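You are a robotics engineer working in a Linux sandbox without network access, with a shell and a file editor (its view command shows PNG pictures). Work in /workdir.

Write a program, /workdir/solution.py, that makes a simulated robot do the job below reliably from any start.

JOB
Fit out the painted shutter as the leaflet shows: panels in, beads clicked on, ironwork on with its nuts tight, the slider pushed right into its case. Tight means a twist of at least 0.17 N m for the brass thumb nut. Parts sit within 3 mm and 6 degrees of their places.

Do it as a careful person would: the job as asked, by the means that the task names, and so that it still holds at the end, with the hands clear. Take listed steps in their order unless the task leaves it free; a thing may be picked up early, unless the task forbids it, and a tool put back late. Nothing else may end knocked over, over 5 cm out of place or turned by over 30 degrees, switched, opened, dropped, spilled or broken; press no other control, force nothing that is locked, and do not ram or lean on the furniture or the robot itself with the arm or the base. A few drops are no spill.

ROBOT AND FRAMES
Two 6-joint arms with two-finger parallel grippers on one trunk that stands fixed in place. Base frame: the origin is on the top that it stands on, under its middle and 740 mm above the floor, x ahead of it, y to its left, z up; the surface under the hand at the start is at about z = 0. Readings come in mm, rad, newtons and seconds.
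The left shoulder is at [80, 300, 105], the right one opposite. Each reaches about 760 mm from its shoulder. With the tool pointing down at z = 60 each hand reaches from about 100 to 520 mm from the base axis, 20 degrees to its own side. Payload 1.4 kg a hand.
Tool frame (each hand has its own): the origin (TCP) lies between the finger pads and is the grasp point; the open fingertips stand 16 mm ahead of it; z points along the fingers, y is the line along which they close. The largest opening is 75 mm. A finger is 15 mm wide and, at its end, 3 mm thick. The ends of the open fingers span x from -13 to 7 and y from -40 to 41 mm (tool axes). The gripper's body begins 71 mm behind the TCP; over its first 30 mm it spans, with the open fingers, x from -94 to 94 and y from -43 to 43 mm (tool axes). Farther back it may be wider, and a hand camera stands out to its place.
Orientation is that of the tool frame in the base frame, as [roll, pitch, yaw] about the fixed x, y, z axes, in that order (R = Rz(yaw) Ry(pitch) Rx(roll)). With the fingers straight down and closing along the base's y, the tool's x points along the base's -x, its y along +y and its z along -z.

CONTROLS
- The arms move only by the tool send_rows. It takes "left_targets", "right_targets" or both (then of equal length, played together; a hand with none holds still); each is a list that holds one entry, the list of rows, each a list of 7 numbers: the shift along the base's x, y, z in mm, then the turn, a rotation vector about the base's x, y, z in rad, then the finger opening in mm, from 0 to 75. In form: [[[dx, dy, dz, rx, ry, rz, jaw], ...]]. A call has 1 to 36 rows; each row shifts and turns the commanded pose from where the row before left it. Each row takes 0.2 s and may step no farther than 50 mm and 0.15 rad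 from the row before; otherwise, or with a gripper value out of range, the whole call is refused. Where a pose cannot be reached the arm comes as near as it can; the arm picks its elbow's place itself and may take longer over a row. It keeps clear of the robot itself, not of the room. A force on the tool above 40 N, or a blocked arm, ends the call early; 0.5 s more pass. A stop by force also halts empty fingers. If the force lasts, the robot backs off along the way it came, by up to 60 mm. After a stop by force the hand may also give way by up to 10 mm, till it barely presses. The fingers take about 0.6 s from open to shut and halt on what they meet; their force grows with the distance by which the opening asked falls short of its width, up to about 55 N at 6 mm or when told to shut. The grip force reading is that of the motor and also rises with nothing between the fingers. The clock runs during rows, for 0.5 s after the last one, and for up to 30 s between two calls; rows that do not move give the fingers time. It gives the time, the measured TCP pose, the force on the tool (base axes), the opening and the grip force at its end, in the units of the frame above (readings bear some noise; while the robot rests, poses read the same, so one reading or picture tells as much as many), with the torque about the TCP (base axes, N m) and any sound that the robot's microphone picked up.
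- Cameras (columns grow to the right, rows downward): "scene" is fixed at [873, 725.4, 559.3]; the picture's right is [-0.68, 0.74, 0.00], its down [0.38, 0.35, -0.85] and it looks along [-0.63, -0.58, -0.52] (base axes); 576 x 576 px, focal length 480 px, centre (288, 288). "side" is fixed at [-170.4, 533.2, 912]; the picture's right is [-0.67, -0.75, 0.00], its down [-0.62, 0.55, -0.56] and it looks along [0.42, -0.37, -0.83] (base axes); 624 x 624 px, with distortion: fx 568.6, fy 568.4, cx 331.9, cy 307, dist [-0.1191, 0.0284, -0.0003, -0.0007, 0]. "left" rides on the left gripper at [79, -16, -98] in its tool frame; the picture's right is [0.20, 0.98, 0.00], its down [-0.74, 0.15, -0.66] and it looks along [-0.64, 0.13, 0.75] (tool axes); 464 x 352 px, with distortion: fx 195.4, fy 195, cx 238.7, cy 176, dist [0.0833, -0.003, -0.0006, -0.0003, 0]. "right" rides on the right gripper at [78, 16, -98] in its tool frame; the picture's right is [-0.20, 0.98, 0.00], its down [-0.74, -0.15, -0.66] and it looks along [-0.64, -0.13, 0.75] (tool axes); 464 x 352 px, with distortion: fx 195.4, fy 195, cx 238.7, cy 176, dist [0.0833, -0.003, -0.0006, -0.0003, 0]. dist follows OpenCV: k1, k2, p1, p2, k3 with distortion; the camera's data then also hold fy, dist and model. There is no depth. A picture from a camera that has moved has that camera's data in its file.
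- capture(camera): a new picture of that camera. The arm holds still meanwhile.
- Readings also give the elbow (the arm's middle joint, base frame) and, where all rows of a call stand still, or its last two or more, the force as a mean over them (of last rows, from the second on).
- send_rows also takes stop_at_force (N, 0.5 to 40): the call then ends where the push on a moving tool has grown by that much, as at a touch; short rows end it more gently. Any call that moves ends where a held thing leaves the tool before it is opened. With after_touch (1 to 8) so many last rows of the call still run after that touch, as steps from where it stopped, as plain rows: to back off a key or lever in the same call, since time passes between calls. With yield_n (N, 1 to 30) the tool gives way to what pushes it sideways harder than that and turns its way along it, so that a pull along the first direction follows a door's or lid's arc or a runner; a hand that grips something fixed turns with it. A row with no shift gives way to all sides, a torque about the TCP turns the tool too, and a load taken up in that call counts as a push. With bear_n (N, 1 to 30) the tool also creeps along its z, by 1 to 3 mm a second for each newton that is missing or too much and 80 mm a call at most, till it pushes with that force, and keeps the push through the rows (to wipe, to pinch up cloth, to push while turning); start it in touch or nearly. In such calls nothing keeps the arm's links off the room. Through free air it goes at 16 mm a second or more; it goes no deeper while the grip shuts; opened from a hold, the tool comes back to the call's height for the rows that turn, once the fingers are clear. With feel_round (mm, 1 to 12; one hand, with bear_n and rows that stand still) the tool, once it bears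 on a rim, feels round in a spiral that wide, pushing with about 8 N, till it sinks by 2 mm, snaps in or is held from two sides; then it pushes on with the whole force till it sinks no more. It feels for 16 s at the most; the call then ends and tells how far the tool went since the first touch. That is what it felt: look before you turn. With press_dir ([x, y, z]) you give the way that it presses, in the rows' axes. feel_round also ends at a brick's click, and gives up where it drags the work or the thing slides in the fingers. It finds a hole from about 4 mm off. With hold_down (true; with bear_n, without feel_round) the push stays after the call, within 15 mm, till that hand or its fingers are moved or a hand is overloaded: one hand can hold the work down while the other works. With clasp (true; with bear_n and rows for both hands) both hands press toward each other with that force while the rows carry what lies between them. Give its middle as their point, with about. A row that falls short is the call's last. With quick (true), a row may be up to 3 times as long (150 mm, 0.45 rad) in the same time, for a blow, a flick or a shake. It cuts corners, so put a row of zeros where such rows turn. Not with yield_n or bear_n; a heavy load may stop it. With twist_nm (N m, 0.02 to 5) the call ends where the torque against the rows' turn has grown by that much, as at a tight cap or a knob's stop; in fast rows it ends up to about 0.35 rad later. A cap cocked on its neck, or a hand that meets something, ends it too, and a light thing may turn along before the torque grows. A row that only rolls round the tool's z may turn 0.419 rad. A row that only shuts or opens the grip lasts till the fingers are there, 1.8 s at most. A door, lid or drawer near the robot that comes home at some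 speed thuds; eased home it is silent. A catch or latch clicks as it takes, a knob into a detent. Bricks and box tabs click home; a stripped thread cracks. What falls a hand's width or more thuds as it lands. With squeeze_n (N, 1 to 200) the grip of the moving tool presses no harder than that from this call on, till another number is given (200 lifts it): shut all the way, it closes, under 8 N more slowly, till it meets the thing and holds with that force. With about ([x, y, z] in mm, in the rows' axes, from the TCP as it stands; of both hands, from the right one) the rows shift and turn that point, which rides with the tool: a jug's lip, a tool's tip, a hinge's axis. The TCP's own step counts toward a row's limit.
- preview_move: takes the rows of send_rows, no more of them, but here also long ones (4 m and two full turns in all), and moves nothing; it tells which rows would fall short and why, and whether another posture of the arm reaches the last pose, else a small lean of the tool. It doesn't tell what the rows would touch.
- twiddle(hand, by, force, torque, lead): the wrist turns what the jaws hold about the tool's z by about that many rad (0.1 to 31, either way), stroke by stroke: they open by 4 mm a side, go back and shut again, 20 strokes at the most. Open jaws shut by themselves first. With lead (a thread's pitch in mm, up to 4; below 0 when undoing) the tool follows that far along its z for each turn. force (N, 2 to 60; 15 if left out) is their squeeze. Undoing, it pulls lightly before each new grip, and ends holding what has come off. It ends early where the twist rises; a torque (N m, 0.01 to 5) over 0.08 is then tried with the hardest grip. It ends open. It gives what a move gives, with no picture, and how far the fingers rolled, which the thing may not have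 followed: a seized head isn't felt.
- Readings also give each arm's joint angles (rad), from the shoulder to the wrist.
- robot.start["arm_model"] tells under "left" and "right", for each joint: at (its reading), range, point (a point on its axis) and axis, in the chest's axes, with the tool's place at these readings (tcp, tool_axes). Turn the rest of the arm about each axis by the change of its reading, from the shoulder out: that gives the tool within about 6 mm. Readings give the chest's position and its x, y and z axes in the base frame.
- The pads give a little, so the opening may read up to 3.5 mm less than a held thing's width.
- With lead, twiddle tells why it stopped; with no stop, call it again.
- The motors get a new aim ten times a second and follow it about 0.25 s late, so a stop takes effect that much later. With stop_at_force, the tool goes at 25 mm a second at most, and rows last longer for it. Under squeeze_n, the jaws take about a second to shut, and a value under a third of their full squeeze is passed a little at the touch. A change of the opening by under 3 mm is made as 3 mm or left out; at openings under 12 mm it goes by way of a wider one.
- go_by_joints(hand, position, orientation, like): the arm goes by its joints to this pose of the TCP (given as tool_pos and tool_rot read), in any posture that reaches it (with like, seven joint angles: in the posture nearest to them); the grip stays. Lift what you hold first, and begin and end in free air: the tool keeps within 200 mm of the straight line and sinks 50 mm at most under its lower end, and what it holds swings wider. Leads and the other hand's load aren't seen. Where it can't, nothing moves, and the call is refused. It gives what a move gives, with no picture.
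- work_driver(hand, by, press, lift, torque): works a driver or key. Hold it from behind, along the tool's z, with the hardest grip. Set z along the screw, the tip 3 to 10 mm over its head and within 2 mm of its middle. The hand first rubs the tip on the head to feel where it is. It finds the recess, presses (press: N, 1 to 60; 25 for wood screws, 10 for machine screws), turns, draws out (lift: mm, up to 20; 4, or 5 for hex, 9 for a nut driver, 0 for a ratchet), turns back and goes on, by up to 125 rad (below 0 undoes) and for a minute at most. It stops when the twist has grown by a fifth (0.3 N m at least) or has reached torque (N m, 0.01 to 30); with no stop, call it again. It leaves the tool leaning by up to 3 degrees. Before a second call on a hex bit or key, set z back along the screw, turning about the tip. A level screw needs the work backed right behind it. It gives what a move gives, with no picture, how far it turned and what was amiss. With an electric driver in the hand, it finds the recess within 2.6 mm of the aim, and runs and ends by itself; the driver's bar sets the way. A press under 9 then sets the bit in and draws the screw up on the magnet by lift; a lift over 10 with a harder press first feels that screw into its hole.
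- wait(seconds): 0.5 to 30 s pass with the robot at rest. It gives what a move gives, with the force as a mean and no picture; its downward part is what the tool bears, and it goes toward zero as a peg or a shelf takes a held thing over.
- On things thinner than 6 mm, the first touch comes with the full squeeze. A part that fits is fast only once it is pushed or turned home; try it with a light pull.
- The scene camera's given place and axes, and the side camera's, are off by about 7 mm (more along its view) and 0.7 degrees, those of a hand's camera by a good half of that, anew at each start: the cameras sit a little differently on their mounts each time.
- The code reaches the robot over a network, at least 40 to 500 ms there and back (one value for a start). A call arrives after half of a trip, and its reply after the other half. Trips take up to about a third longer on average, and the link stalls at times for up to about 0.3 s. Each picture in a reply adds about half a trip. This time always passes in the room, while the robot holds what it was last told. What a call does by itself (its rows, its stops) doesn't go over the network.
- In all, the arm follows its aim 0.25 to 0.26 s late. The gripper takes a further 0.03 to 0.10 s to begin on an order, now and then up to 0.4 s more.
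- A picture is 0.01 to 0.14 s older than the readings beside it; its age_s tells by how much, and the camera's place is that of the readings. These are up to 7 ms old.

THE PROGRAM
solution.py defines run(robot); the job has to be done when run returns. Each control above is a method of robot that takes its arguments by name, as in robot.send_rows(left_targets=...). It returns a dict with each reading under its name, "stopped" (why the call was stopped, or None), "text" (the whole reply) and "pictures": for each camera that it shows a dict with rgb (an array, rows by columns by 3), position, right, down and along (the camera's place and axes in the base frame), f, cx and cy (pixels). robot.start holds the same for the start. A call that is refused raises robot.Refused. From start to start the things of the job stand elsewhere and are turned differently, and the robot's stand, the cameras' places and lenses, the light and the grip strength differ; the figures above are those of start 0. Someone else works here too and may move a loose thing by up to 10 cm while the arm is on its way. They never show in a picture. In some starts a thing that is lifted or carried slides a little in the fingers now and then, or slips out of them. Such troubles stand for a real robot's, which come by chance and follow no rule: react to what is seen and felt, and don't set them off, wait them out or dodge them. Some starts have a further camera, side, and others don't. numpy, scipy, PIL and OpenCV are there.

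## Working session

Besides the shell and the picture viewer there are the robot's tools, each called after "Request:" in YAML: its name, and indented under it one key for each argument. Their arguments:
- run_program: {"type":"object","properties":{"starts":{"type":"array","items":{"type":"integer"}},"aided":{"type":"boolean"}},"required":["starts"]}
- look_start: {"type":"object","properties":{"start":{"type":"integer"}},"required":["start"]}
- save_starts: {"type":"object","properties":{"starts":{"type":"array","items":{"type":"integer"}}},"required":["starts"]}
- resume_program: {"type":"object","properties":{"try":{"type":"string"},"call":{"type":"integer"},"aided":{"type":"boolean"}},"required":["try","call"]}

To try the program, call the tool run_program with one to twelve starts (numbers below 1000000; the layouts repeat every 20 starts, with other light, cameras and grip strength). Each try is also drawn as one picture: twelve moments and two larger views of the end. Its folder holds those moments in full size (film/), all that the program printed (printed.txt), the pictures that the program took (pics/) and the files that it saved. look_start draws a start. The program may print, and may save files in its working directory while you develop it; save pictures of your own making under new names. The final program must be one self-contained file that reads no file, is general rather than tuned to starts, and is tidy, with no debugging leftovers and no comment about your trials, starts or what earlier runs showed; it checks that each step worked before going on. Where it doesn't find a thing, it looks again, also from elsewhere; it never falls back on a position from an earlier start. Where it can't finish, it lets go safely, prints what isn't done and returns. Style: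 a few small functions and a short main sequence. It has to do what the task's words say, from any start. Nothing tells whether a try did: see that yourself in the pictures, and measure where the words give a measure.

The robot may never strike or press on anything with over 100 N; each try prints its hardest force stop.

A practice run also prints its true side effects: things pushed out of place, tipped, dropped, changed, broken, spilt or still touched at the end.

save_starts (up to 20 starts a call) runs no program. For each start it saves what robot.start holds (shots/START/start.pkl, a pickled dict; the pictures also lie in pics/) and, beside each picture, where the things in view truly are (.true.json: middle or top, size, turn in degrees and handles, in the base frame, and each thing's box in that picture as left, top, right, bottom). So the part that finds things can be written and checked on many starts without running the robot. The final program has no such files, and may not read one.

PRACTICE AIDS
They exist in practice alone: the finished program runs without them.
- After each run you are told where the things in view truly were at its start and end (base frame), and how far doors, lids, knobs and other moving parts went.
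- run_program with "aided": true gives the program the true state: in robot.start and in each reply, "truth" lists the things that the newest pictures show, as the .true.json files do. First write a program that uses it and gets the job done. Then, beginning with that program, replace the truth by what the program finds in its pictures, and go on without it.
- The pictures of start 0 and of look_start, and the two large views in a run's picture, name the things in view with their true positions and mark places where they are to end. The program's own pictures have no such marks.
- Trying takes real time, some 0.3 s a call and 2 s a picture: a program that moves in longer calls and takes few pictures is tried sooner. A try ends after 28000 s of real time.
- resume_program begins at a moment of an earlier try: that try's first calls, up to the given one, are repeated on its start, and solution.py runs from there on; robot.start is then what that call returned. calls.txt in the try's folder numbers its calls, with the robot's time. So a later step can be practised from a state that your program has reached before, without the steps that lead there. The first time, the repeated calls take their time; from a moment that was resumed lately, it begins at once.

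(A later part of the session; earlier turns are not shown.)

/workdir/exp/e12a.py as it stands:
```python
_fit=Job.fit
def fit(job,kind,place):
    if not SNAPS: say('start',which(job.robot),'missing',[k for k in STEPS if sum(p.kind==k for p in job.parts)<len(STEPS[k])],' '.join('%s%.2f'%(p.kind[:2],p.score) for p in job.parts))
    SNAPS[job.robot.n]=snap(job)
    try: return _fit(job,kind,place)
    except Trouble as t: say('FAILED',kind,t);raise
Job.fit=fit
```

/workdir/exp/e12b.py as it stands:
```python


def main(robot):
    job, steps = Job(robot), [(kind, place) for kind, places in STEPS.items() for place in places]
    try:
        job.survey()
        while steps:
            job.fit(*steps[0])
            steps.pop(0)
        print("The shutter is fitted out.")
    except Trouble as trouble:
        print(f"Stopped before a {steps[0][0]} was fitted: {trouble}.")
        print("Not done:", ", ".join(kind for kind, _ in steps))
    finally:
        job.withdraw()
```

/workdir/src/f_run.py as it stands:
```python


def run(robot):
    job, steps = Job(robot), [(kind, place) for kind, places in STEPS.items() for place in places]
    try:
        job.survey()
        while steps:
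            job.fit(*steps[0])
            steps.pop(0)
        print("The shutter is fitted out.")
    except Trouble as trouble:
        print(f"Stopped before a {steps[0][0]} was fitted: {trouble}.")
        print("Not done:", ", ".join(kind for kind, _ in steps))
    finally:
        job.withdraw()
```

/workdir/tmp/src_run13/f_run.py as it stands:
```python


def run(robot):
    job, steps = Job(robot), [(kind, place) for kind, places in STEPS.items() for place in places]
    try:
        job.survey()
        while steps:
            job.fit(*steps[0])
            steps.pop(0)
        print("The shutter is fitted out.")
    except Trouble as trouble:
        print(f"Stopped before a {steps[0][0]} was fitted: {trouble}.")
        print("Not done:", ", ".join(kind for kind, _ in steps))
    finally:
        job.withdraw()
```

View /workdir/v/a.png

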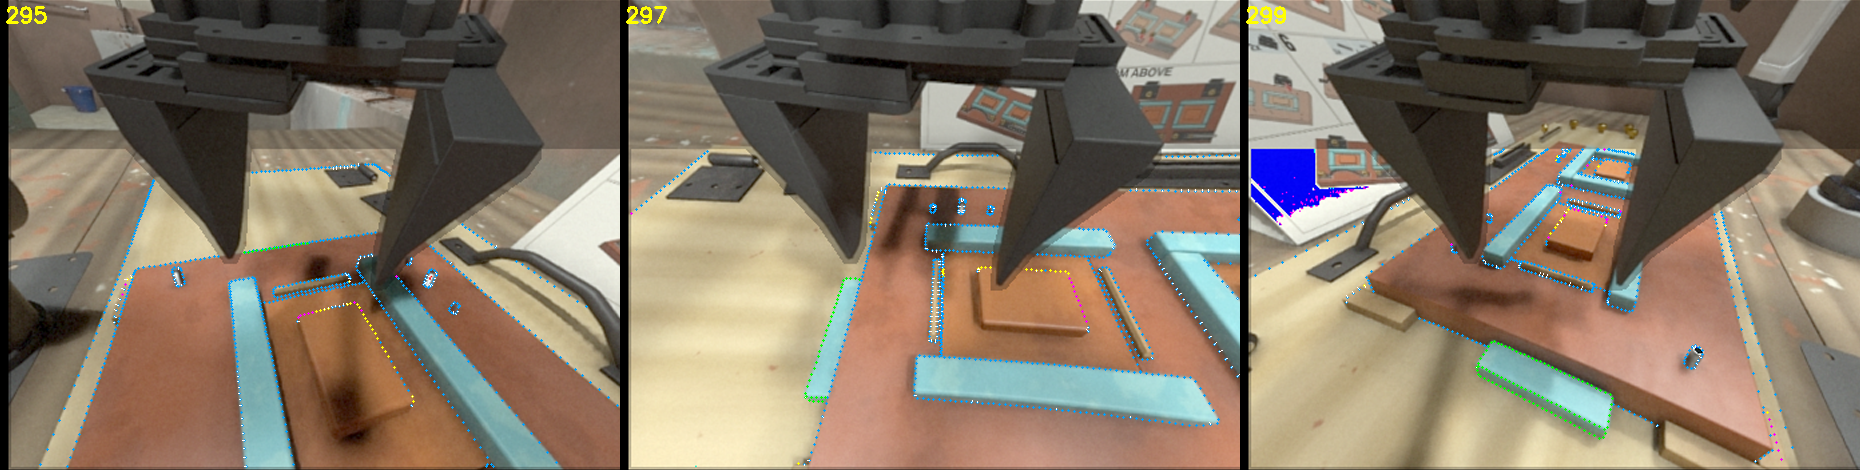

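```bash
cd /workdir && ls && wc -l src/*.py && cat mkd.sh fin.py
```

```text
ba.py
cal.py
cl.py
col.py
dr.sh
ed.py
exp
fin.py
fing.pkl
fing.py
geo.py
jt.py
kin0.py
lay.py
lg.py
link2log.py
mk.sh
mkd.sh
mock.py
ns.py
off.py
ortho.py
pics
q.py
replay.py
rp.py
runs
shots
solution.py
src
st.py
start0
su.sh
sy.sh
t1.py
t10.py
t11.py
t12.py
t13.py
t14.py
t15.py
t16.py
t17.py
t18.py
t19.py
t2.py
t20.py
t21.py
t22.py
t23.py
t24.py
t3.py
t30.py
t31.py
t32.py
t33.py
t34.py
t35.py
t35b.py
t36.py
t37.py
t38.py
t39.py
t4.py
t40.py
t41.py
t42.py
t43.py
t44.py
t45.py
t46.py
t47.py
t48.py
t49.py
t5.py
t50.py
t51.py
t52.py
t53.py
t6.py
t7.py
t8.py
t9.py
tmp
v
vw.py
   267 src/a_model.py
   437 src/b_vision.py
   309 src/c_arm.py
   215 src/d_plan.py
    73 src/dev.py
   483 src/e_job.py
    15 src/f_run.py
    92 src/vis0.py
  1891 total
#!/bin/sh
cd /workdir; sed 's/^def run(/def main(/' src/f_run.py > exp/e12b.py; ./mk.sh exp/e12a.py exp/e12b.py "$@"
"""Builds the final solution: python fin.py [OUT]"""
import ast,sys,re
src=''.join(open(f'/workdir/src/{n}.py').read() for n in ('a_model','b_vision','c_arm','d_plan','e_job','f_run'))
DEV=('say','note_held','note_part','after_tight')
def dev(n):
    if isinstance(n,ast.Expr) and isinstance(n.value,ast.Call) and getattr(n.value.func,'id','') in DEV: return True
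    return isinstance(n,ast.If) and not n.orelse and all(dev(b) for b in n.body)
drop=set()
for n in ast.walk(ast.parse(src)):
    if isinstance(n,ast.stmt) and dev(n): drop|=set(range(n.lineno,n.end_lineno+1))
s='\n'.join(l for i,l in enumerate(src.split('\n'),1) if i not in drop)
s=s.replace('cost, move = plan(','_, move = plan(')
s=re.sub(r'\n{4,}','\n\n\n',s).rstrip()+'\n'
assert not re.search(r'\b(say|mm|brief)\(|robot\.n\b',s)
open(sys.argv[1] if len(sys.argv)>1 else '/workdir/solution.py','w').write(s)
print(len(s.split('\n')),'lines, longest',max(map(len,s.split('\n'))))
```

```bash
cd /workdir && cat src/e_job.py
```

```text
# ---------------------------------------------------------------- the job

# What the left hand looks at to see its side of the bench; mirrored for the right.
SIGHTS = [(120, 440), (150, 220), (40, 60), (-90, 0), (-150, 200), (-20, 320), (-130, 460)]
LEVELS = (BOARD, TOP + 8)    # about where loose parts lie: beside the shutter or on it
# Where a part that has caught is tried next: mm along the tool's x and y, and degrees about its z.
PECKS = [(0, 0, 0), (0, 0, 0), (1.7, 0, 0), (-1.7, 0, 0), (0, 1.3, .4), (0, -1.3, -.4)]
# Degrees by which a part that is held by a round piece may turn about the tool's x and z.
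WOBBLE = {"handle": (3, .3), "slider": (.7, 2.5)}
TIGHT = .23      # N m, with a margin for the wrist's friction


def track(view, arm, parts):
    """Finds the held part in the hand: near where it was taken, unless it has clearly slid."""
    tool, (roll, yaw) = view.pose @ inv(arm.mount), WOBBLE.get(arm.held.kind, (.7, .7))

    def fitted(slides, doubt, reaches):
        guesses = [Part(arm.held.kind, tool @ shift(x, 0, z) @ turn(1, a) @ arm.taken) for x, z, a in slides]
        return [fit_part([view], guess, parts, doubt, reaches, tool @ shift(0, 0, 9)) for guess in guesses]

    def merit(part):
        moved = to_vector(inv(tool) @ part.pose @ inv(arm.taken))
        return part.score - .03 * norm(moved[:3]) - .5 * norm(moved[3:])

    fits = fitted([(0, 0, 0), (2.2, 0, 0), (-2.2, 0, 0), (0, 2.2, 0), (0, -2.2, 0)],
                  spread((1.2, .3, .6), (roll, 1.5, yaw)), (5, 3, 2, 2))
    if max(fits, key=merit).score < .5:
        fits += fitted([(0, 0, 0), (0, 6, 0), (8, 0, 0), (-8, 0, 0), (0, 2, .2), (0, 2, -.2)],
                       spread((4, .3, 3), (roll, 6, yaw)), (10, 7, 5, 3, 2, 2))
    best = max(fits, key=merit)
    arm.held.pose, arm.held.score = inv(tool) @ best.pose, best.score
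    say("    track %.2f %.2f" % (fits[0].score, best.score), mm(arm.held.pose @ inv(arm.taken)))
    if best.score > max(fits[0].score + .15, .4):
        say("  SLID", mm(arm.held.pose @ inv(arm.taken)), "%.2f %.2f" % (fits[0].score, best.score))
        arm.taken = arm.held.pose


def twist(arm):
    return arm.read("moment")[2]


def twist_withstood(arm):
    """Grips the nut and twists it harder and harder; tells whether the wrist's torque shows that it is tight."""
    arm.play([], 0, rest=1, squeeze_n=200)
    origin, torques = arm.reading(), []
    while len(torques) < 16 and arm.read("gripper_width") > 18:
        arm.play([origin @ inv(arm.grasp.pose) @ turn(2, -.03) @ arm.grasp.pose], rest=1, origin=origin)
        torques.append(twist(arm))
        say("%.2f" % torques[-1], end=" ")
        if len(torques) > 2 and np.mean(torques[-2:]) > TIGHT + .04:
            return True
        if len(torques) == 4 and np.mean(torques[1:]) < .09:
            break
    return len(torques) == 16 and np.mean(torques[-4:]) > TIGHT


class Job:
    def __init__(self, robot):
        self.robot, self.parts, self.sounds = robot, [], set()
        self.arms = [Arm(robot, name, self.sounds) for name in ("left", "right")]
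        self.arms[1].other, self.arms[0].other = self.arms
        self.working = self.arms[1]

    def loose(self, kind):
        return [p for p in self.parts if p.kind == kind and not p.fitted]

    def fitted(self):
        return [p for p in self.parts if p.fitted]

    def others(self, part):
        return [p for p in self.parts if p is not part]

    def unlisted(self, part):
        return not any(p.kind == part.kind and p.overlaps(part) for p in self.parts) and not self.robots_foot(part)

    def robots_foot(self, part):
        """Whether what seems to be ironwork is one of the robot's dark feet."""
        skin = carry(self.working.foot @ inv(self.working.stand) @ part.pose, part.shape.skin)
        return part.shape.materials[0] == BLACK and np.median(TRUNK.distance(skin * (1, 1, 0))) < 8

    # ------------------------------------------------------------ getting about

    def swing(self, arm, goal, jaw=None):
        """Goes to a pose by the lowest route that keeps clear of things."""
        ends, opening = (arm.reading(), arm.aim(goal)), max(arm.read("gripper_width"), jaw or 0)

        def gap(reading):
            return clearance(arm, arm.true(reading), opening, self.parts, arm.held)

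        enough, ways = min(14, gap(ends[0]) - 1, gap(ends[1]) - 1), []
        for route in routes(arm, *ends):
            ways.append((min(gap(between(A, B, t)) for A, B in zip([ends[0]] + route, route) for t in (.5, 1)), route))
            if ways[-1][0] >= enough:
                break
        stopped = arm.play(max(ways, key=lambda way: way[0])[1], jaw)
        if stopped:
            raise Trouble(stopped)
        arm.settle(goal, 4, 2)

    def park(self, arm):
        self.swing(arm, arm.stand @ spot(0, 0, 0, 35 * arm.side) @ shift(210, 0, 150) @ turn(1, -.1) @ DOWN)
        arm.parked = True

    def travel(self, arm, goal, jaw=None):
        if not arm.other.parked:
            self.park(arm.other)
        self.working = arm
        self.swing(arm, arm.leaned(goal), jaw)

    def rise(self, arm, height):
        arm.settle(arm.leaned(shift(0, 0, height) @ arm.tool()), 4, 3)

    # ------------------------------------------------------------ looking

    def look(self, arm):
        """Takes a picture, and refines the arm's model and the held part's pose by it."""
        view = arm.capture()
        arm.mask_hand(view)
        arm.learn(view, self.parts + ([Part(arm.held.kind, arm.tool() @ arm.held.pose)] if arm.held else []))
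        if arm.held:
            track(view, arm, self.parts)
            note_held(view, arm, self.parts)
        return view

    def stations(self, arm, roll=0):
        """Tool poses from which this hand sees its side of the bench."""
        for x, y in SIGHTS:
            x, y, _ = carry(inv(arm.stand), (x, y * arm.side, 0))
            radius = np.clip(np.hypot(x, y) - 70, 165, 430)
            tilt = np.clip((np.hypot(x, y) - radius - 25) / 250, -.2, .35)
            yield arm.stand @ turn(2, np.arctan2(y, x)) @ spot(radius, 0, 175, roll) @ turn(1, -tilt) @ DOWN

    def look_around(self, point):
        """Views of a spot from three sides, by the nearer hand."""
        arm = min(self.arms, key=lambda a: abs(norm(a.stand[:2, 3] - point[:2]) - 250))
        radial, views = np.degrees(np.arctan2(*(point - arm.stand[:3, 3])[1::-1])), []
        for roll in (70, 0, -70):
            poses = [spot(*point[:2], height, radial + share * roll) @ shift(out, 0, 0) @ turn(1, -tilt) @ DOWN
                     for share in (1, .5) for height in (105, 140)
                     for out, tilt in ((-45, .25), (-10, 0), (40, -.2), (-120, .45), (-200, .6))]
            poses = sorted((p for p in poses if arm.slack(arm.angles(p)) > .05), key=lambda p: stretch(arm.angles(p)) > .2)
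            pose = next((p for p in poses if clearance(arm, p, 75, self.parts) > 20), None)
            if pose is not None:
                self.travel(arm, pose, 75)
                views.append(self.look(arm))
        return views or [self.look(arm)]

    def scan(self, view, kinds, level=BOARD):
        """Takes the loose parts in view into the list; of those that overlap or are too many, the better seen stay."""
        kept = self.fitted()
        middle = np.r_[view.pose[:2, 3] + 180 * view.pose[:2, 2], level]
        found = [p for kind in kinds for p in detect(view, kind, middle, 270, kept)
                 if p.whole and p.score > .5 and not self.robots_foot(p)]
        for part in found:
            part.sure = part.score > .62 and part.pose[2, 2] > .998
            if "bead" in part.kind:
                part.pose = nearest_alike(part.kind, part.pose, spot(0, 0, 0, heading(part.pose)))
        for part in sorted(found + [p for p in self.parts if not p.fitted], key=lambda p: -p.score - p.shape.radius / 400):
            if sum(p.kind == part.kind for p in kept) < len(STEPS[part.kind]) and not any(part.overlaps(p) for p in kept):
                kept.append(part)
        self.parts = kept

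    def locate(self, kind, guess):
        """Studies from several sides how a part that is not on the list lies, at or near a guessed pose."""
        fallen = Part(kind, resting(SHAPES[kind], guess, self.parts)[0])
        views, leads = self.look_around(fallen.middle()), []
        seen = [(p, view) for view in views for level in LEVELS
                for p in detect(view, kind, (*fallen.middle()[:2], level), 170, self.fitted())]
        for part, view in sorted(seen, key=lambda pair: -pair[0].score):
            if self.unlisted(part) and all(norm(part.middle() - p.middle()) > 4 for p, _ in leads):
                leads.append((part, view))
        found = [examine([view] + [v for v in views if v is not view], kind, part.pose, self.parts)
                 for part, view in leads[:3] + [(fallen, views[0])]]
        part = max(filter(self.unlisted, found), key=lambda p: p.score, default=fallen)
        if part.score < .66:    # it may lean on something
            found = [refit(views, kind, part.pose @ rolled(kind, roll), self.parts) for roll in range(30, 360, 30)]
            found += tumbled(views, kind, fallen.middle(), self.parts)
            part = max([part, *filter(self.unlisted, found)], key=lambda p: p.score - .04 * (p is not part))
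        say("  locate", "%.2f" % part.score, self.robot.n, kind, len(views), " ".join("%.2f" % p.score for p in found), mm(part.pose))
        note_part(views, part)
        if part.score > .36:
            part.pose = nearest_alike(kind, part.pose, guess) if "bead" in kind else part.pose
            part.sure = part.studied = True
            self.parts.append(part)

    def search(self, kind):
        """Looks over the whole bench, in more and more ways, till a loose part of this kind is found."""
        for roll, arm in itertools.product((65, -65, 0), sorted(self.arms, key=lambda a: a is not self.working)):
            for pose in self.stations(arm, roll):
                self.travel(arm, pose, 75)
                view = self.look(arm)
                for level in LEVELS:
                    self.scan(view, [kind], level)
                if self.loose(kind):
                    say("  search", self.robot.n, kind, roll, "%.2f" % self.loose(kind)[0].score, mm(self.loose(kind)[0].pose))
                    return

    def survey(self):
        """Finds the shutter, calibrates each arm on it and lists the loose parts."""
        pictures = self.robot.start["pictures"]
        shutter = shutter_match([View(pictures[c]) for c in ("scene", "side") if c in pictures], (350, 0), 600, range(-12, 13, 3))
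        for arm in self.arms:
            arm.stand = inv(shutter) @ arm.foot
        for arm in self.arms:
            for roll in (0, 20, -20):
                views = []
                for pose in list(self.stations(arm, roll)):
                    self.travel(arm, pose, 75)
                    views.append(arm.capture())
                if arm.calibrate(views, (2, 3, 1, 4, 5, 0, 6)):
                    break
            else:
                raise Trouble(f"the {arm.name} camera cannot make out the shutter")
            for view in views:
                self.scan(view, STEPS)

    # ------------------------------------------------------------ handling

    def confirm(self, arm, part, grip, thorough):
        """Looks at a loose part from near, and makes sure that it still lies about as expected."""
        view, others, doubtful = self.look(arm), self.others(part), thorough and not part.studied
        seen, rivals = refit([view], part.kind, part.pose, others), []
        if doubtful or thorough and seen.score < .4:
            rivals = [examine([view], part.kind, seen.pose, others)]
            rivals += detect(view, part.kind, part.pose[:3, 3], 140, self.fitted())
        for rival in rivals:
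            rival.pose = nearest_alike(part.kind, rival.pose, part.pose)
            off = to_vector(inv(part.pose) @ rival.pose)
            if rival.score > max(.55, seen.score + .2) and norm(off[:3]) < 23 and norm(off[3:]) < .2:
                seen = rival
        other_way = max([p.score for p in rivals if doubtful and p.overlaps(seen) and apart(p.pose, seen.pose) > 8], default=0)
        say("  confirm %d %.2f" % (self.robot.n, seen.score), mm(inv(part.pose) @ seen.pose), "%.2f" % other_way)
        note_part([view], seen)
        if seen.score < max(other_way, .4 if doubtful else .28) or apart(seen.pose, part.pose) > (25 if thorough else 12):
            arm.give_up(part.pose @ grip.pose, "it lies otherwise than it seemed")
        part.pose = seen.pose

    def pick(self, arm, part, grip):
        """Looks at a part twice on the way down and grips it, anew if the hand is drawn aside by that."""
        self.travel(arm, shift(0, 0, 45) @ part.pose @ grip.pose @ shift(0, 0, -10), 75)
        part.sure = False
        self.confirm(arm, part, grip, True)
        part.studied = False
        arm.move(arm.leaned(shift(0, 0, 12) @ part.pose @ grip.pose @ shift(0, 0, -10)), jaw=grip.opening, rest=1,
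                 stop_at_force=20)
        self.confirm(arm, part, grip, False)
        goal = part.pose @ grip.pose
        arm.settle(goal @ shift(0, 0, -17), 1.2, 3, stop_at_force=20)
        for last in (False, True):
            arm.settle(goal, 1.2, 5, stop_at_force=20)
            before = arm.tool()
            say("  at grip", mm(inv(goal) @ before), end="")
            if apart(before, goal) > 6:
                arm.give_up(goal, "the hand does not get to it")
            held = abs(arm.grip(0) - grip.width + .5) < 3.2
            say(" width", arm.read("gripper_width"), mm(inv(goal) @ arm.tool()))
            if held and (last or norm((inv(before) @ arm.tool())[[0, 2], 3]) < 1.1):
                break
            arm.grip(grip.opening)
            if not held:
                arm.give_up(goal, "the grip failed")
        self.parts.remove(part)
        part.pose = arm.taken = from_vector(to_vector(inv(arm.tool()) @ goal) * (1, 0, 1, 0, 1, 0)) @ inv(grip.pose)
        arm.held, arm.grasp = part, grip

    def release(self, arm):
        """Opens the fingers and draws them clear."""
        part, arm.held = arm.held, None
        part.pose = arm.tool() @ part.pose
        self.parts.append(part)
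        sideways = arm.tool()[2, 2] > -.4
        arm.grip(arm.grasp.opening + 12 * sideways)
        arm.settle(arm.leaned(arm.tool() @ shift(0, 0, -45 if sideways else -20)), 4, 2)
        self.rise(arm, 30)
        arm.grip(75)
        return part

    def set_down(self, arm, pose, within=9):
        """Lifts the held part, carries it to a free spot and lets it go there."""
        self.rise(arm, 30)
        self.travel(arm, shift(0, 0, 25) @ pose @ inv(arm.held.pose))
        self.look(arm)
        goal = pose @ inv(arm.held.pose)
        arm.settle(shift(0, 0, 7) @ goal, 2, 3)
        arm.move(shift(0, 0, -3) @ goal, stop_at_force=10)
        say("  set down", self.robot.n, mm(inv(pose) @ arm.tool() @ arm.held.pose), brief(arm))
        if apart(arm.tool(), goal) > within:
            arm.give_up(goal, "it cannot be set down there")
        part = self.release(arm)
        part.sure = pose[2, 2] > .999 and part.score > .4
        floor = carry(pose, part.shape.corners)[:, 2].min() - part.shape.corners[:, 2].min()
        lying = laid(part.kind, stance(part.kind, pose))
        part.pose = spot(*part.middle()[:2], floor, heading(part.pose)) @ shift(*-part.shape.middle[:2], 0) @ lying

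    def insert(self, arm, place, peck):
        """Lines the held part up with its place and pushes it in, feeling for the way where it catches."""
        kind = arm.held.kind
        out, first, last = ENTRIES[kind]

        def tool_at(distance):
            return shift(*distance * out) @ place @ inv(arm.held.pose) @ spot(*peck[:2], 0, peck[2])

        def left():
            say("  in?", self.robot.n, mm(inv(place) @ arm.tool() @ arm.held.pose), brief(arm))
            return way_to_go(kind, arm.tool() @ arm.held.pose, place) - last

        if not entered(kind, arm.tool() @ arm.held.pose, place):
            for distance, within in ((first + 12, 2), (first + 5, .8), (first + 2, .7)):
                self.look(arm)
                if arm.held.score < .25:
                    raise Trouble("it has turned in the fingers")
                arm.settle(arm.leaned(tool_at(distance)), within, 4)
            say("  hover", self.robot.n, mm(inv(place) @ arm.tool() @ arm.held.pose))
            self.sounds.clear()
            arm.move(tool_at(first - 2), stop_at_force=12)
        elif left() < 2.9:
            return True
        for feel in (0,) if kind == "handle" else (0, 3):
            if feel:
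                arm.press(-out, 12, feel_round=feel)
                if abs(left()) < 3:
                    return True
            arm.move(tool_at(last - 3), stop_at_force=14)
            arm.press(-out, 10)
            if abs(left()) < 3:
                return True
        return False

    def drive_home(self, arm):
        """Clicks a bead on or pushes the slider to its stop, and then eases the push."""
        def clicked():
            return any("snap" in sound for sound in self.sounds)

        kind = arm.held.kind
        for newtons in [18] if kind == "slider" else (18, 26, 30) if "bead" in kind else []:
            if kind == "slider" or not clicked():
                arm.press(-ENTRIES[kind][0], newtons)
                say("  pressed", newtons, (arm.tool() @ arm.held.pose)[:3, 3], brief(arm))
        arm.press(-ENTRIES[kind][0], 1)
        return "bead" not in kind or clicked()

    def tighten(self, arm):
        """Runs the nut down, stroke by stroke, till it withstands a measured twist."""
        run = [arm.aim(tool) for tool in arm.strokes[arm.grasp.tilt]]

        def nearest():
            return int(np.argmin([apart(arm.reading(), reading) for reading in run]))

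        def astray():
            miss = to_vector(inv(run[nearest()]) @ arm.reading())
            return norm(miss[:3]) > 8 or norm(miss[3:5]) > .09

        nut, arm.held, tight = arm.held, None, False
        say("  stroke", len(run), nearest(), end=" ")
        for k in range(750 // len(run)):
            ahead = [arm.reading()] + run[nearest():-1:3] + run[-1:]
            stopped = arm.play(ahead, 0, squeeze_n=45, twist_nm=.2 if k else .5, quick=True)
            if arm.read("gripper_width") < 18 or astray():
                say("ASTRAY", mm(inv(run[nearest()]) @ arm.reading()), brief(arm))
                break
            down, origin = stopped or twist(arm) > .15, arm.reading() if stopped else ahead[-1]
            if down:
                say("\n  stop", k, "%.2f" % twist(arm), mm(inv(run[nearest()]) @ arm.reading()), brief(arm)[:90], end=" ")
            if arm.play([origin] + run[nearest():0:-3] + run[:1], 36, origin=origin, quick=True) or astray():
                say("CAUGHT", mm(inv(run[nearest()]) @ arm.reading()), brief(arm))
                break
            say("[%.0f]" % norm((arm.reading() - run[0])[:3, 3]), end="")
            if down:
                arm.settle(arm.true(run[0]), 1, 3)
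                tight = twist_withstood(arm)
            if tight:
                break
        say("strokes", k, tight, self.sounds)
        after_tight(self, arm)
        arm.play([], 36, rest=1, squeeze_n=200)
        arm.held = nut
        return tight

    def sits(self, part, place, views):
        part.pose = place
        fit_part(views, part, self.others(part), spread((1.2, 1.2, .4), (.4, .4, 1.2)))
        say("  result %d %.2f %.2f" % (self.robot.n, part.score, inside_score(views, part)), mm(inv(place) @ part.pose))
        note_part(views, part)
        least = .3 if part.kind == "slider" else .35 + .13 / len(views)    # of the slider, only the knob shows
        return part.score * inside_score(views, part) > least and apart(part.pose, place) < 3

    def put(self, arm, place):
        """Puts the held part in its place, makes it fast there and checks how it sits."""
        kind = arm.held.kind
        out, first, _ = ENTRIES[kind]
        if not entered(kind, arm.tool() @ arm.held.pose, place):
            self.rise(arm, 30)
            self.travel(arm, shift(*(first + 20) * out + 20 * (UP - out * out[2])) @ place @ inv(arm.held.pose))
        for peck in PECKS[:3] if "bead" in kind else PECKS:
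            if self.insert(arm, place, peck) and self.drive_home(arm):
                fast = kind != "nut" or self.tighten(arm)
                part = self.release(arm)
                part.fitted = fast and (self.sits(part, place, [self.look(arm)])
                                        or self.sits(part, place, self.look_around(place[:3, 3])))
                if not part.fitted:
                    raise Trouble("it does not sit fast in its place")
                return
            arm.settle(shift(*(first + 8) * out) @ place @ inv(arm.held.pose), 3, 2)
        goal = place @ inv(arm.held.pose)
        if "bead" in kind:    # then its groove is taken to face up
            arm.held.pose = arm.taken = arm.taken @ rolled(kind, 180)
        arm.give_up(goal, "it does not go in")

    def free_hand(self):
        """After a mishap: sets down what the hand still holds, or finds what it has lost."""
        arm = self.working
        if arm.held:
            kind, back = arm.held.kind, inv(arm.held.pose)
            roll = stance(kind, DOWN @ arm.held.pose)
            poses = [s @ laid(kind, roll) for s in free_spots(self.arms, kind, roll, self.parts)]
            spots = [(norm((p @ back - arm.tool())[:2, 3]) / 100 + float(reach_cost(arm, p @ back)), (p,)) for p in poses]
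            _, choice = cheapest(spots, lambda pose: room_cost(arm, pose @ back, arm.grasp, self.parts))
            if choice:
                self.set_down(arm, *choice, 30)
            else:
                arm.move(shift(0, 0, -150) @ arm.tool(), stop_at_force=10)
                self.release(arm)
        else:
            self.rise(arm, 30)
        if arm.lost:
            self.locate(*arm.lost)
            arm.lost = None

    def next_part(self, kind, place):
        """The loose part of this kind that is nearest to a place, once it is known how it lies."""
        for _ in range(6):
            if not self.loose(kind):
                self.search(kind)
            part = min(self.loose(kind), key=lambda p: norm((p.pose - place)[:2, 3]), default=None)
            if part is None:
                break
            if part.sure:
                return part
            self.parts.remove(part)
            self.locate(kind, part.pose)

    def next_move(self, part, place):
        """Plans a part's next move; where that is the other arm's, once more after making room for it."""
        cost, move = plan(self.arms, part, place, self.parts)
        if move and not move[0].other.parked:
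            self.park(move[0].other)
            cost, move = plan(self.arms, part, place, self.parts)
        if move is None:
            part.sure = False
            raise Trouble("it is out of reach")
        say(part.kind, self.robot.n, move[0].name, "tilt %d" % move[1].tilt, "cost %.1f" % cost, mm(part.pose), "->", mm(move[2]))
        return move

    def fit(self, kind, place):
        """Brings a part of this kind to its place, by way of other spots where one grip won't do."""
        mishap = None
        self.sounds.clear()
        for _ in range(24):
            try:
                if mishap:
                    self.free_hand()
                mishap, part = None, self.next_part(kind, place)
                if part is None:
                    break
                arm, grip, pose = self.next_move(part, place)
                self.pick(arm, part, grip)
                if norm((pose - place)[:3, 3]) < 1:
                    return self.put(arm, pose)
                self.set_down(arm, pose)
            except Trouble as trouble:
                mishap = trouble
                say("  TROUBLE", self.robot.n, trouble, brief(self.working))
        raise Trouble(mishap or "it was not found")

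    def withdraw(self):
        """Sets down whatever is still held and takes the hand out of the way."""
        for _ in range(3):
            try:
                self.working.lost = None
                self.free_hand()
                return self.park(self.working)
            except Trouble as trouble:
                print(f"The {self.working.name} hand is not clear yet: {trouble}.")
```

```bash
cd /workdir && cat src/d_plan.py src/f_run.py
```

```text
# ---------------------------------------------------------------- planning

# The leaflet on its stand behind the board, and the wall at the bench's end.
ROOM = Shape([(np.vstack([box((240, 440), (-245, 245), [0]), box([340], (-245, 245), [290])]), ANY),
              (box((-900, 900), (-900, -765), (0, 900)), ANY)])
# The arms' feet and the camera mast, in the robot's axes.
TRUNK = Shape([(rod((60, y, 0), (60, y, 170), 48), ANY) for y in (300, -300)]
              + [(box((25, 97), (y - 102, y + 102), (0, 8)), ANY) for y in (300, -300)]
              + [(rod((0, 0, 0), (0, 0, 55), 55), ANY), (rod((0, 0, 0), (0, 0, 600), 25), ANY)])

RELAY = 2.5      # the cost of setting a part down on its way
SLIDE = 122      # how far outside its place the slider starts
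# A part that is let go this many degrees from a stance topples into it.
LEAN = {"long bead": 30, "short bead": 30, "handle": 28, "nut": 14, "slider": 13}


class Grip:
    """A way to hold a part: the pads' place, the tool's turn and tilt when the part is rolled so, and the width held.

    A makeshift grip serves to move a part, but not to fit it.
    """

    def __init__(self, point, roll, degrees, tilt, width, cost, makeshift):
        self.tilt, self.makeshift = tilt, makeshift
        self.pose = (shift(*point) @ turn(0, -np.radians(roll)) @ spot(0, 0, 0, degrees) @ turn(1, -np.radians(tilt))
                     @ DOWN @ shift(0, 0, -9))
        self.width, self.opening, self.cost = width, width + 12, cost + (tilt / (50 if roll else 30)) ** 2


def grips(point, turns, width, cost=0., tilts=range(-20, 41, 5), roll=0, makeshift=False):
    return [Grip(point, roll, degrees, tilt, width, cost, makeshift) for degrees in turns for tilt in tilts]


ALONG, ACROSS, WIDE = (0, 180), (90, 270), range(-45, 46, 5)
# Tilts for turning a nut, with their costs: the nearer the wrist is to being over it, the less the arm has to swing.
TURNING = {-20: 5, -10: 3, 0: 1.2, 10: 0, 20: 0, 30: 1}


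def bead_grips(y, z, width, roll):
    """Grips on a bead in one stance: by its middle, by its ends, and aslant to wedge a finger in beside a wall."""
    ways = grips((0, y, z), ALONG, width, roll=roll)
    for side in (1, -1):
        ways += grips((26 * side, y, z), ALONG, width, 1, range(-45, 46, 15), roll, True)
        for x in (-30, 0, 30):
            point = carry(rolled("short bead", -roll), (x, 6 * side, 13))
            ways += grips(point, ALONG, width, 3, (-20, 0, 20), roll + 18 * side, True)
    return ways


# A bead that lies on its side or its back is taken by the very fingertips, to be toppled.
BEAD_GRIPS = bead_grips(0, 10.5, 18, 0) + bead_grips(9.5, 7, 14, 90) + bead_grips(-9.5, 7, 14, -90) + bead_grips(0, -1, 18, 180)
GRIPS = {"panel": grips((0, 0, 20), ALONG, 40) + grips((0, 0, 20), ACROSS, 60, .3),
         "long bead": BEAD_GRIPS,
         "short bead": BEAD_GRIPS,
         "hinge": grips((0, 29.6, 12), ALONG, 15) + grips((0, 29.6, 11), ACROSS, 51, .3),
         "case": grips((5, 0, 14), ALONG, 17),
         "handle": (grips((0, 0, 33), ALONG, 10) + grips((28, 0, 30), ALONG, 10, 1) + grips((-28, 0, 30), ALONG, 10, 1)
                    + grips((0, 3, 36.3), ALONG, 10, roll=102)),
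         "nut": ([g for tilt, cost in TURNING.items() for g in grips((0, 0, 15), range(0, 360, 20), 24, cost, [tilt])]
                 + grips((0, 0, 15), range(0, 360, 20), 24, tilts=(-20, 0), makeshift=True)
                 + grips((0, 1, 13.8), ACROSS, 24, tilts=WIDE, roll=90)
                 + grips((0, 2, 9.8), ALONG, 20, 1, WIDE, 90)
                 + grips((0, 0, 9), ACROSS, 24, tilts=WIDE, roll=180)
                 + grips((0, 0, 9), (0, 30, 60, 120, 150, 180, 210, 240, 300, 330), 24, tilts=[0], roll=180)),
         "slider": (grips((-41.5, 0, 28), range(0, 360, 30), 15.5, tilts=(0, 10, 20, 30))
                    + grips((-41.5, 2, 26.5), ACROSS, 15.5, tilts=WIDE, roll=82)
                    + grips((-41.5, -2, 26.5), ACROSS, 15.5, tilts=WIDE, roll=-82))}


# A finger at several heights z of the tool: how far it reaches back along x, and how thick it is.
SECTIONS = ((13, -6, 3), (7, -12, 4.5), (0, -20, 6), (-12, -31, 8), (-30, -48, 15), (-52, -55, 25))
FINGER = Shape([(np.vstack([box((5, back), (0, thick), [z]) for z, back, thick in some]), BLACK)
                for some in (SECTIONS[:4], SECTIONS[3:])])


def hand_points(opening):
    """Points (x, y, z, radius) that cover the fingers, the hand, its camera and the wrist, in tool axes."""
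    points = [(x, s * (opening / 2 + t), z, 0) for z, back, thick in SECTIONS for x in np.linspace(5, back, 3)
              for t in (0, thick) for s in (1, -1)]
    points += [(x, y, -83, 13) for x in np.linspace(opening / 3 - 108, 0, 4) for y in (-40, 0, 40)]
    return np.array(points + [(79, 16, -98, 20), (79, -16, -98, 20), (-44, 0, -130, 45)])


def clearance(arm, tool, opening, parts, load=None):
    """Least distance of the hand, the wrist and a part in the hand from all else."""
    hand = hand_points(opening)
    wrist = tool @ inv(FLANGE) @ turn(2, -arm.angles(tool)[5])
    points = np.vstack([carry(tool, hand[:, :3]), carry(wrist, [(55, 0, 0), (0, 0, 74)])])
    radii = np.r_[hand[:, 3], 50, 50]
    if load:
        points = np.vstack([points, carry(tool @ load.pose, load.shape.skin)])
        radii = np.r_[radii, np.zeros(len(load.shape.skin))]
    things = [(SHUTTER, np.eye(4)), (ROOM, np.eye(4)), (TRUNK, arm.stand @ inv(arm.foot))]
    near = [(p.shape, p.pose) for p in parts if norm(p.pose[:3, 3] - tool[:3, 3]) < p.shape.radius + 130]
    gaps = [(shape.distance(carry(inv(pose), points)) - radii).min() for shape, pose in things + near]
    if near:
        x, y, z = carry(inv(tool), np.vstack([carry(pose, shape.skin) for shape, pose in near])).T
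        gaps.append(FINGER.distance(np.c_[x, abs(y) - opening / 2, z]).min())
    return min(gaps)


def reach_cost(arm, tools):
    """0 where tool poses, and those a little above them, are well within reach; more toward its limits."""
    there, above = arm.angles(tools), arm.angles(shift(0, 0, 20) @ tools)
    spare = np.minimum(arm.slack(there), arm.slack(above))
    return np.where(spare > .015, 2 * ramp(spare, .15, .015) ** 2 + 5 * stretch(above), np.inf)


def room_cost(arm, tool, grip, parts):
    gap = clearance(arm, shift(0, 0, 6) @ tool, grip.opening, parts)
    cost = 4 * ramp(gap, 6, 0) + 20 * ramp(gap, 0, -10) + 2 * sum(apart(tool, bad) < 12 for bad in arm.shunned)
    return cost if arm.reaches(tool) else np.inf


def cheapest(choices, extra):
    """The least (cost, choice) of such pairs after a dearer reckoning adds extra(*choice) to each."""
    best = np.inf, None
    for cost, choice in sorted(choices, key=lambda pair: pair[0]):
        if cost >= best[0]:
            break
        best = min(best, (cost + extra(*choice), choice), key=lambda pair: pair[0])
    return best


def stroke(arm, place, tilt, parts):
    """The longest run of tool poses, turning clockwise, along which a hand so tilted can turn a nut on its stud."""
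    facing, runs = spot(*place[:3, 3], np.degrees(np.arctan2(*(place - arm.stand)[1::-1, 3]))), [[]]
    for grip in grips((0, 0, 18), range(140, -141, -7), 24, tilts=[tilt]):
        tool = facing @ grip.pose
        above = arm.angles(shift(0, 0, 15) @ tool)
        if (arm.slack(above) > .06 and stretch(above) < .25
                and clearance(arm, tool, 34, parts) > 1 and arm.reaches(tool)):
            runs[-1].append(tool)
        else:
            runs.append([])
    return max((run for run in runs if len(run) > 4), key=len, default=[])


def stroke_cost(run, tools):
    """The cost of putting a nut on with these tool poses: the more of the run is left from there, the less."""
    alike = np.einsum("aij,bij->ab", tools[:, :3, :3], np.reshape(run, (-1, 4, 4))[:, :3, :3]) > 2.994
    return np.where(alike, 40 / np.arange(len(run), 0, -1), np.inf).min(1, initial=np.inf)


def transfer(arms, kind, source, places, parts, final=False):
    """The cheapest way (cost, (arm, grip, pose)) for one hand to bring a part from a pose to one of some places."""
    ways = [g for g in GRIPS[kind] if source[2] @ g.pose[:, 2] < -.65 and abs(source[2] @ g.pose[:, 1]) < .5
            and places[0][2] @ g.pose[:, 2] < (-.7 if final else -.2) and not (final and g.makeshift)]
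    poses, choices = np.array([g.pose for g in ways]), []
    for arm in arms if ways else []:
        take = reach_cost(arm, source @ poses) + [g.cost for g in ways]
        if take.min() == np.inf:
            continue
        for pose in places:
            cost = take + reach_cost(arm, pose @ poses)
            if final and kind == "slider":
                cost += reach_cost(arm, pose @ shift(SLIDE, 0, 0) @ poses)
            if final and kind == "nut":
                cost += np.min([stroke_cost(run, pose @ poses) for run in arm.strokes.values()], 0)
            choices += [(c, (arm, g, pose)) for c, g in zip(cost, ways) if c < np.inf]
    return cheapest(choices, lambda arm, g, pose: sum(room_cost(arm, p @ g.pose, g, parts) for p in (source, pose)))


def free_spots(arms, kind, roll, parts, margin=2):
    """Level places, clear of all else and away from the arms' feet, where a part can lie in a stance."""
    corners = carry(laid(kind, roll), SHAPES[kind].corners)
    low, high = corners.min(0) - margin, corners.max(0) + margin
    sole = box(*(np.linspace(low[i], high[i], int((high[i] - low[i]) / 7) + 2) for i in (0, 1)), [3])
    things = [(p.shape, p.pose) for p in parts] + [(TRUNK, arms[0].stand @ inv(arms[0].foot))]
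    for x, y in itertools.product((-215, -185, -90, 0, 90, 180), range(-400, 401, 40)):
        if min(norm(arm.stand[:2, 3] - (x, y)) for arm in arms) < 190:
            continue
        z = ground(np.array([[x, y, 0.]]))[0]
        for degrees in [0] if kind == "nut" else range(0, 180, 45):
            above = carry(spot(x, y, z, degrees), sole)
            if (SHUTTER.distance(above - (0, 0, 4)).max() < 0 and SHUTTER.distance(above).min() > 1.5
                    and all(thing.distance(carry(inv(there), np.vstack([above, above + 24 * UP]))).min() > 12
                            for thing, there in things)):
                yield from (spot(x, y, z, degrees + more) for more in range(0, 360, 45 if kind == "nut" else 180))


def toppling(kind, roll):
    """The next stance on the way to upright, and the roll at which the part is let go to fall into it."""
    toward = 90 if roll == 180 else 0
    return toward, toward + np.sign(roll) * LEAN.get(kind, 0)


def plan(arms, part, place, parts):
    """The next move (cost, (arm, grip, pose)) for a part: to its place, or first to a spot on the way there."""
    kind, roll, others = part.kind, stance(part.kind, part.pose), [p for p in parts if p is not part]

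    def onward(ground_pose, lying):
        source, (toward, held_at) = ground_pose @ laid(kind, lying), toppling(kind, lying)
        if lying:
            cost = transfer(arms, kind, source, [ground_pose @ laid(kind, held_at)], others)[0]
            return cost + RELAY + onward(ground_pose, toward)
        return min(transfer(arms, kind, source, variants(kind, place), others, True)[0], 2 * RELAY if roll else np.inf)

    for arm in arms if kind == "nut" else []:
        arm.strokes = {tilt: stroke(arm, place, tilt, others) for tilt in TURNING}
    if entered(kind, part.pose, place):
        return transfer(arms, kind, part.pose, [min(variants(kind, place), key=lambda p: apart(p, part.pose))], others, True)
    best = transfer(arms, kind, part.pose, variants(kind, place), others, True)
    for lying, held_at, enough in [(*toppling(kind, roll), RELAY)] + [(roll, roll, 12)] * bool(roll):
        moves = []
        for pose in free_spots(arms, kind, lying, others, 8 if roll else 2) if best[0] > enough else []:
            cost, move = transfer(arms, kind, part.pose, [pose @ laid(kind, held_at)], others)
            way = sum(norm((pose - end)[:2, 3]) for end in (part.pose, place))
            moves.append((cost + RELAY + way / 1000, (move, pose)))
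        cost, choice = cheapest(moves, lambda _, pose: onward(pose, lying))
        if cost < best[0]:
            best = cost, choice[0]
    return best




def run(robot):
    job, steps = Job(robot), [(kind, place) for kind, places in STEPS.items() for place in places]
    try:
        job.survey()
        while steps:
            job.fit(*steps[0])
            steps.pop(0)
        print("The shutter is fitted out.")
    except Trouble as trouble:
        print(f"Stopped before a {steps[0][0]} was fitted: {trouble}.")
        print("Not done:", ", ".join(kind for kind, _ in steps))
    finally:
        job.withdraw()
```

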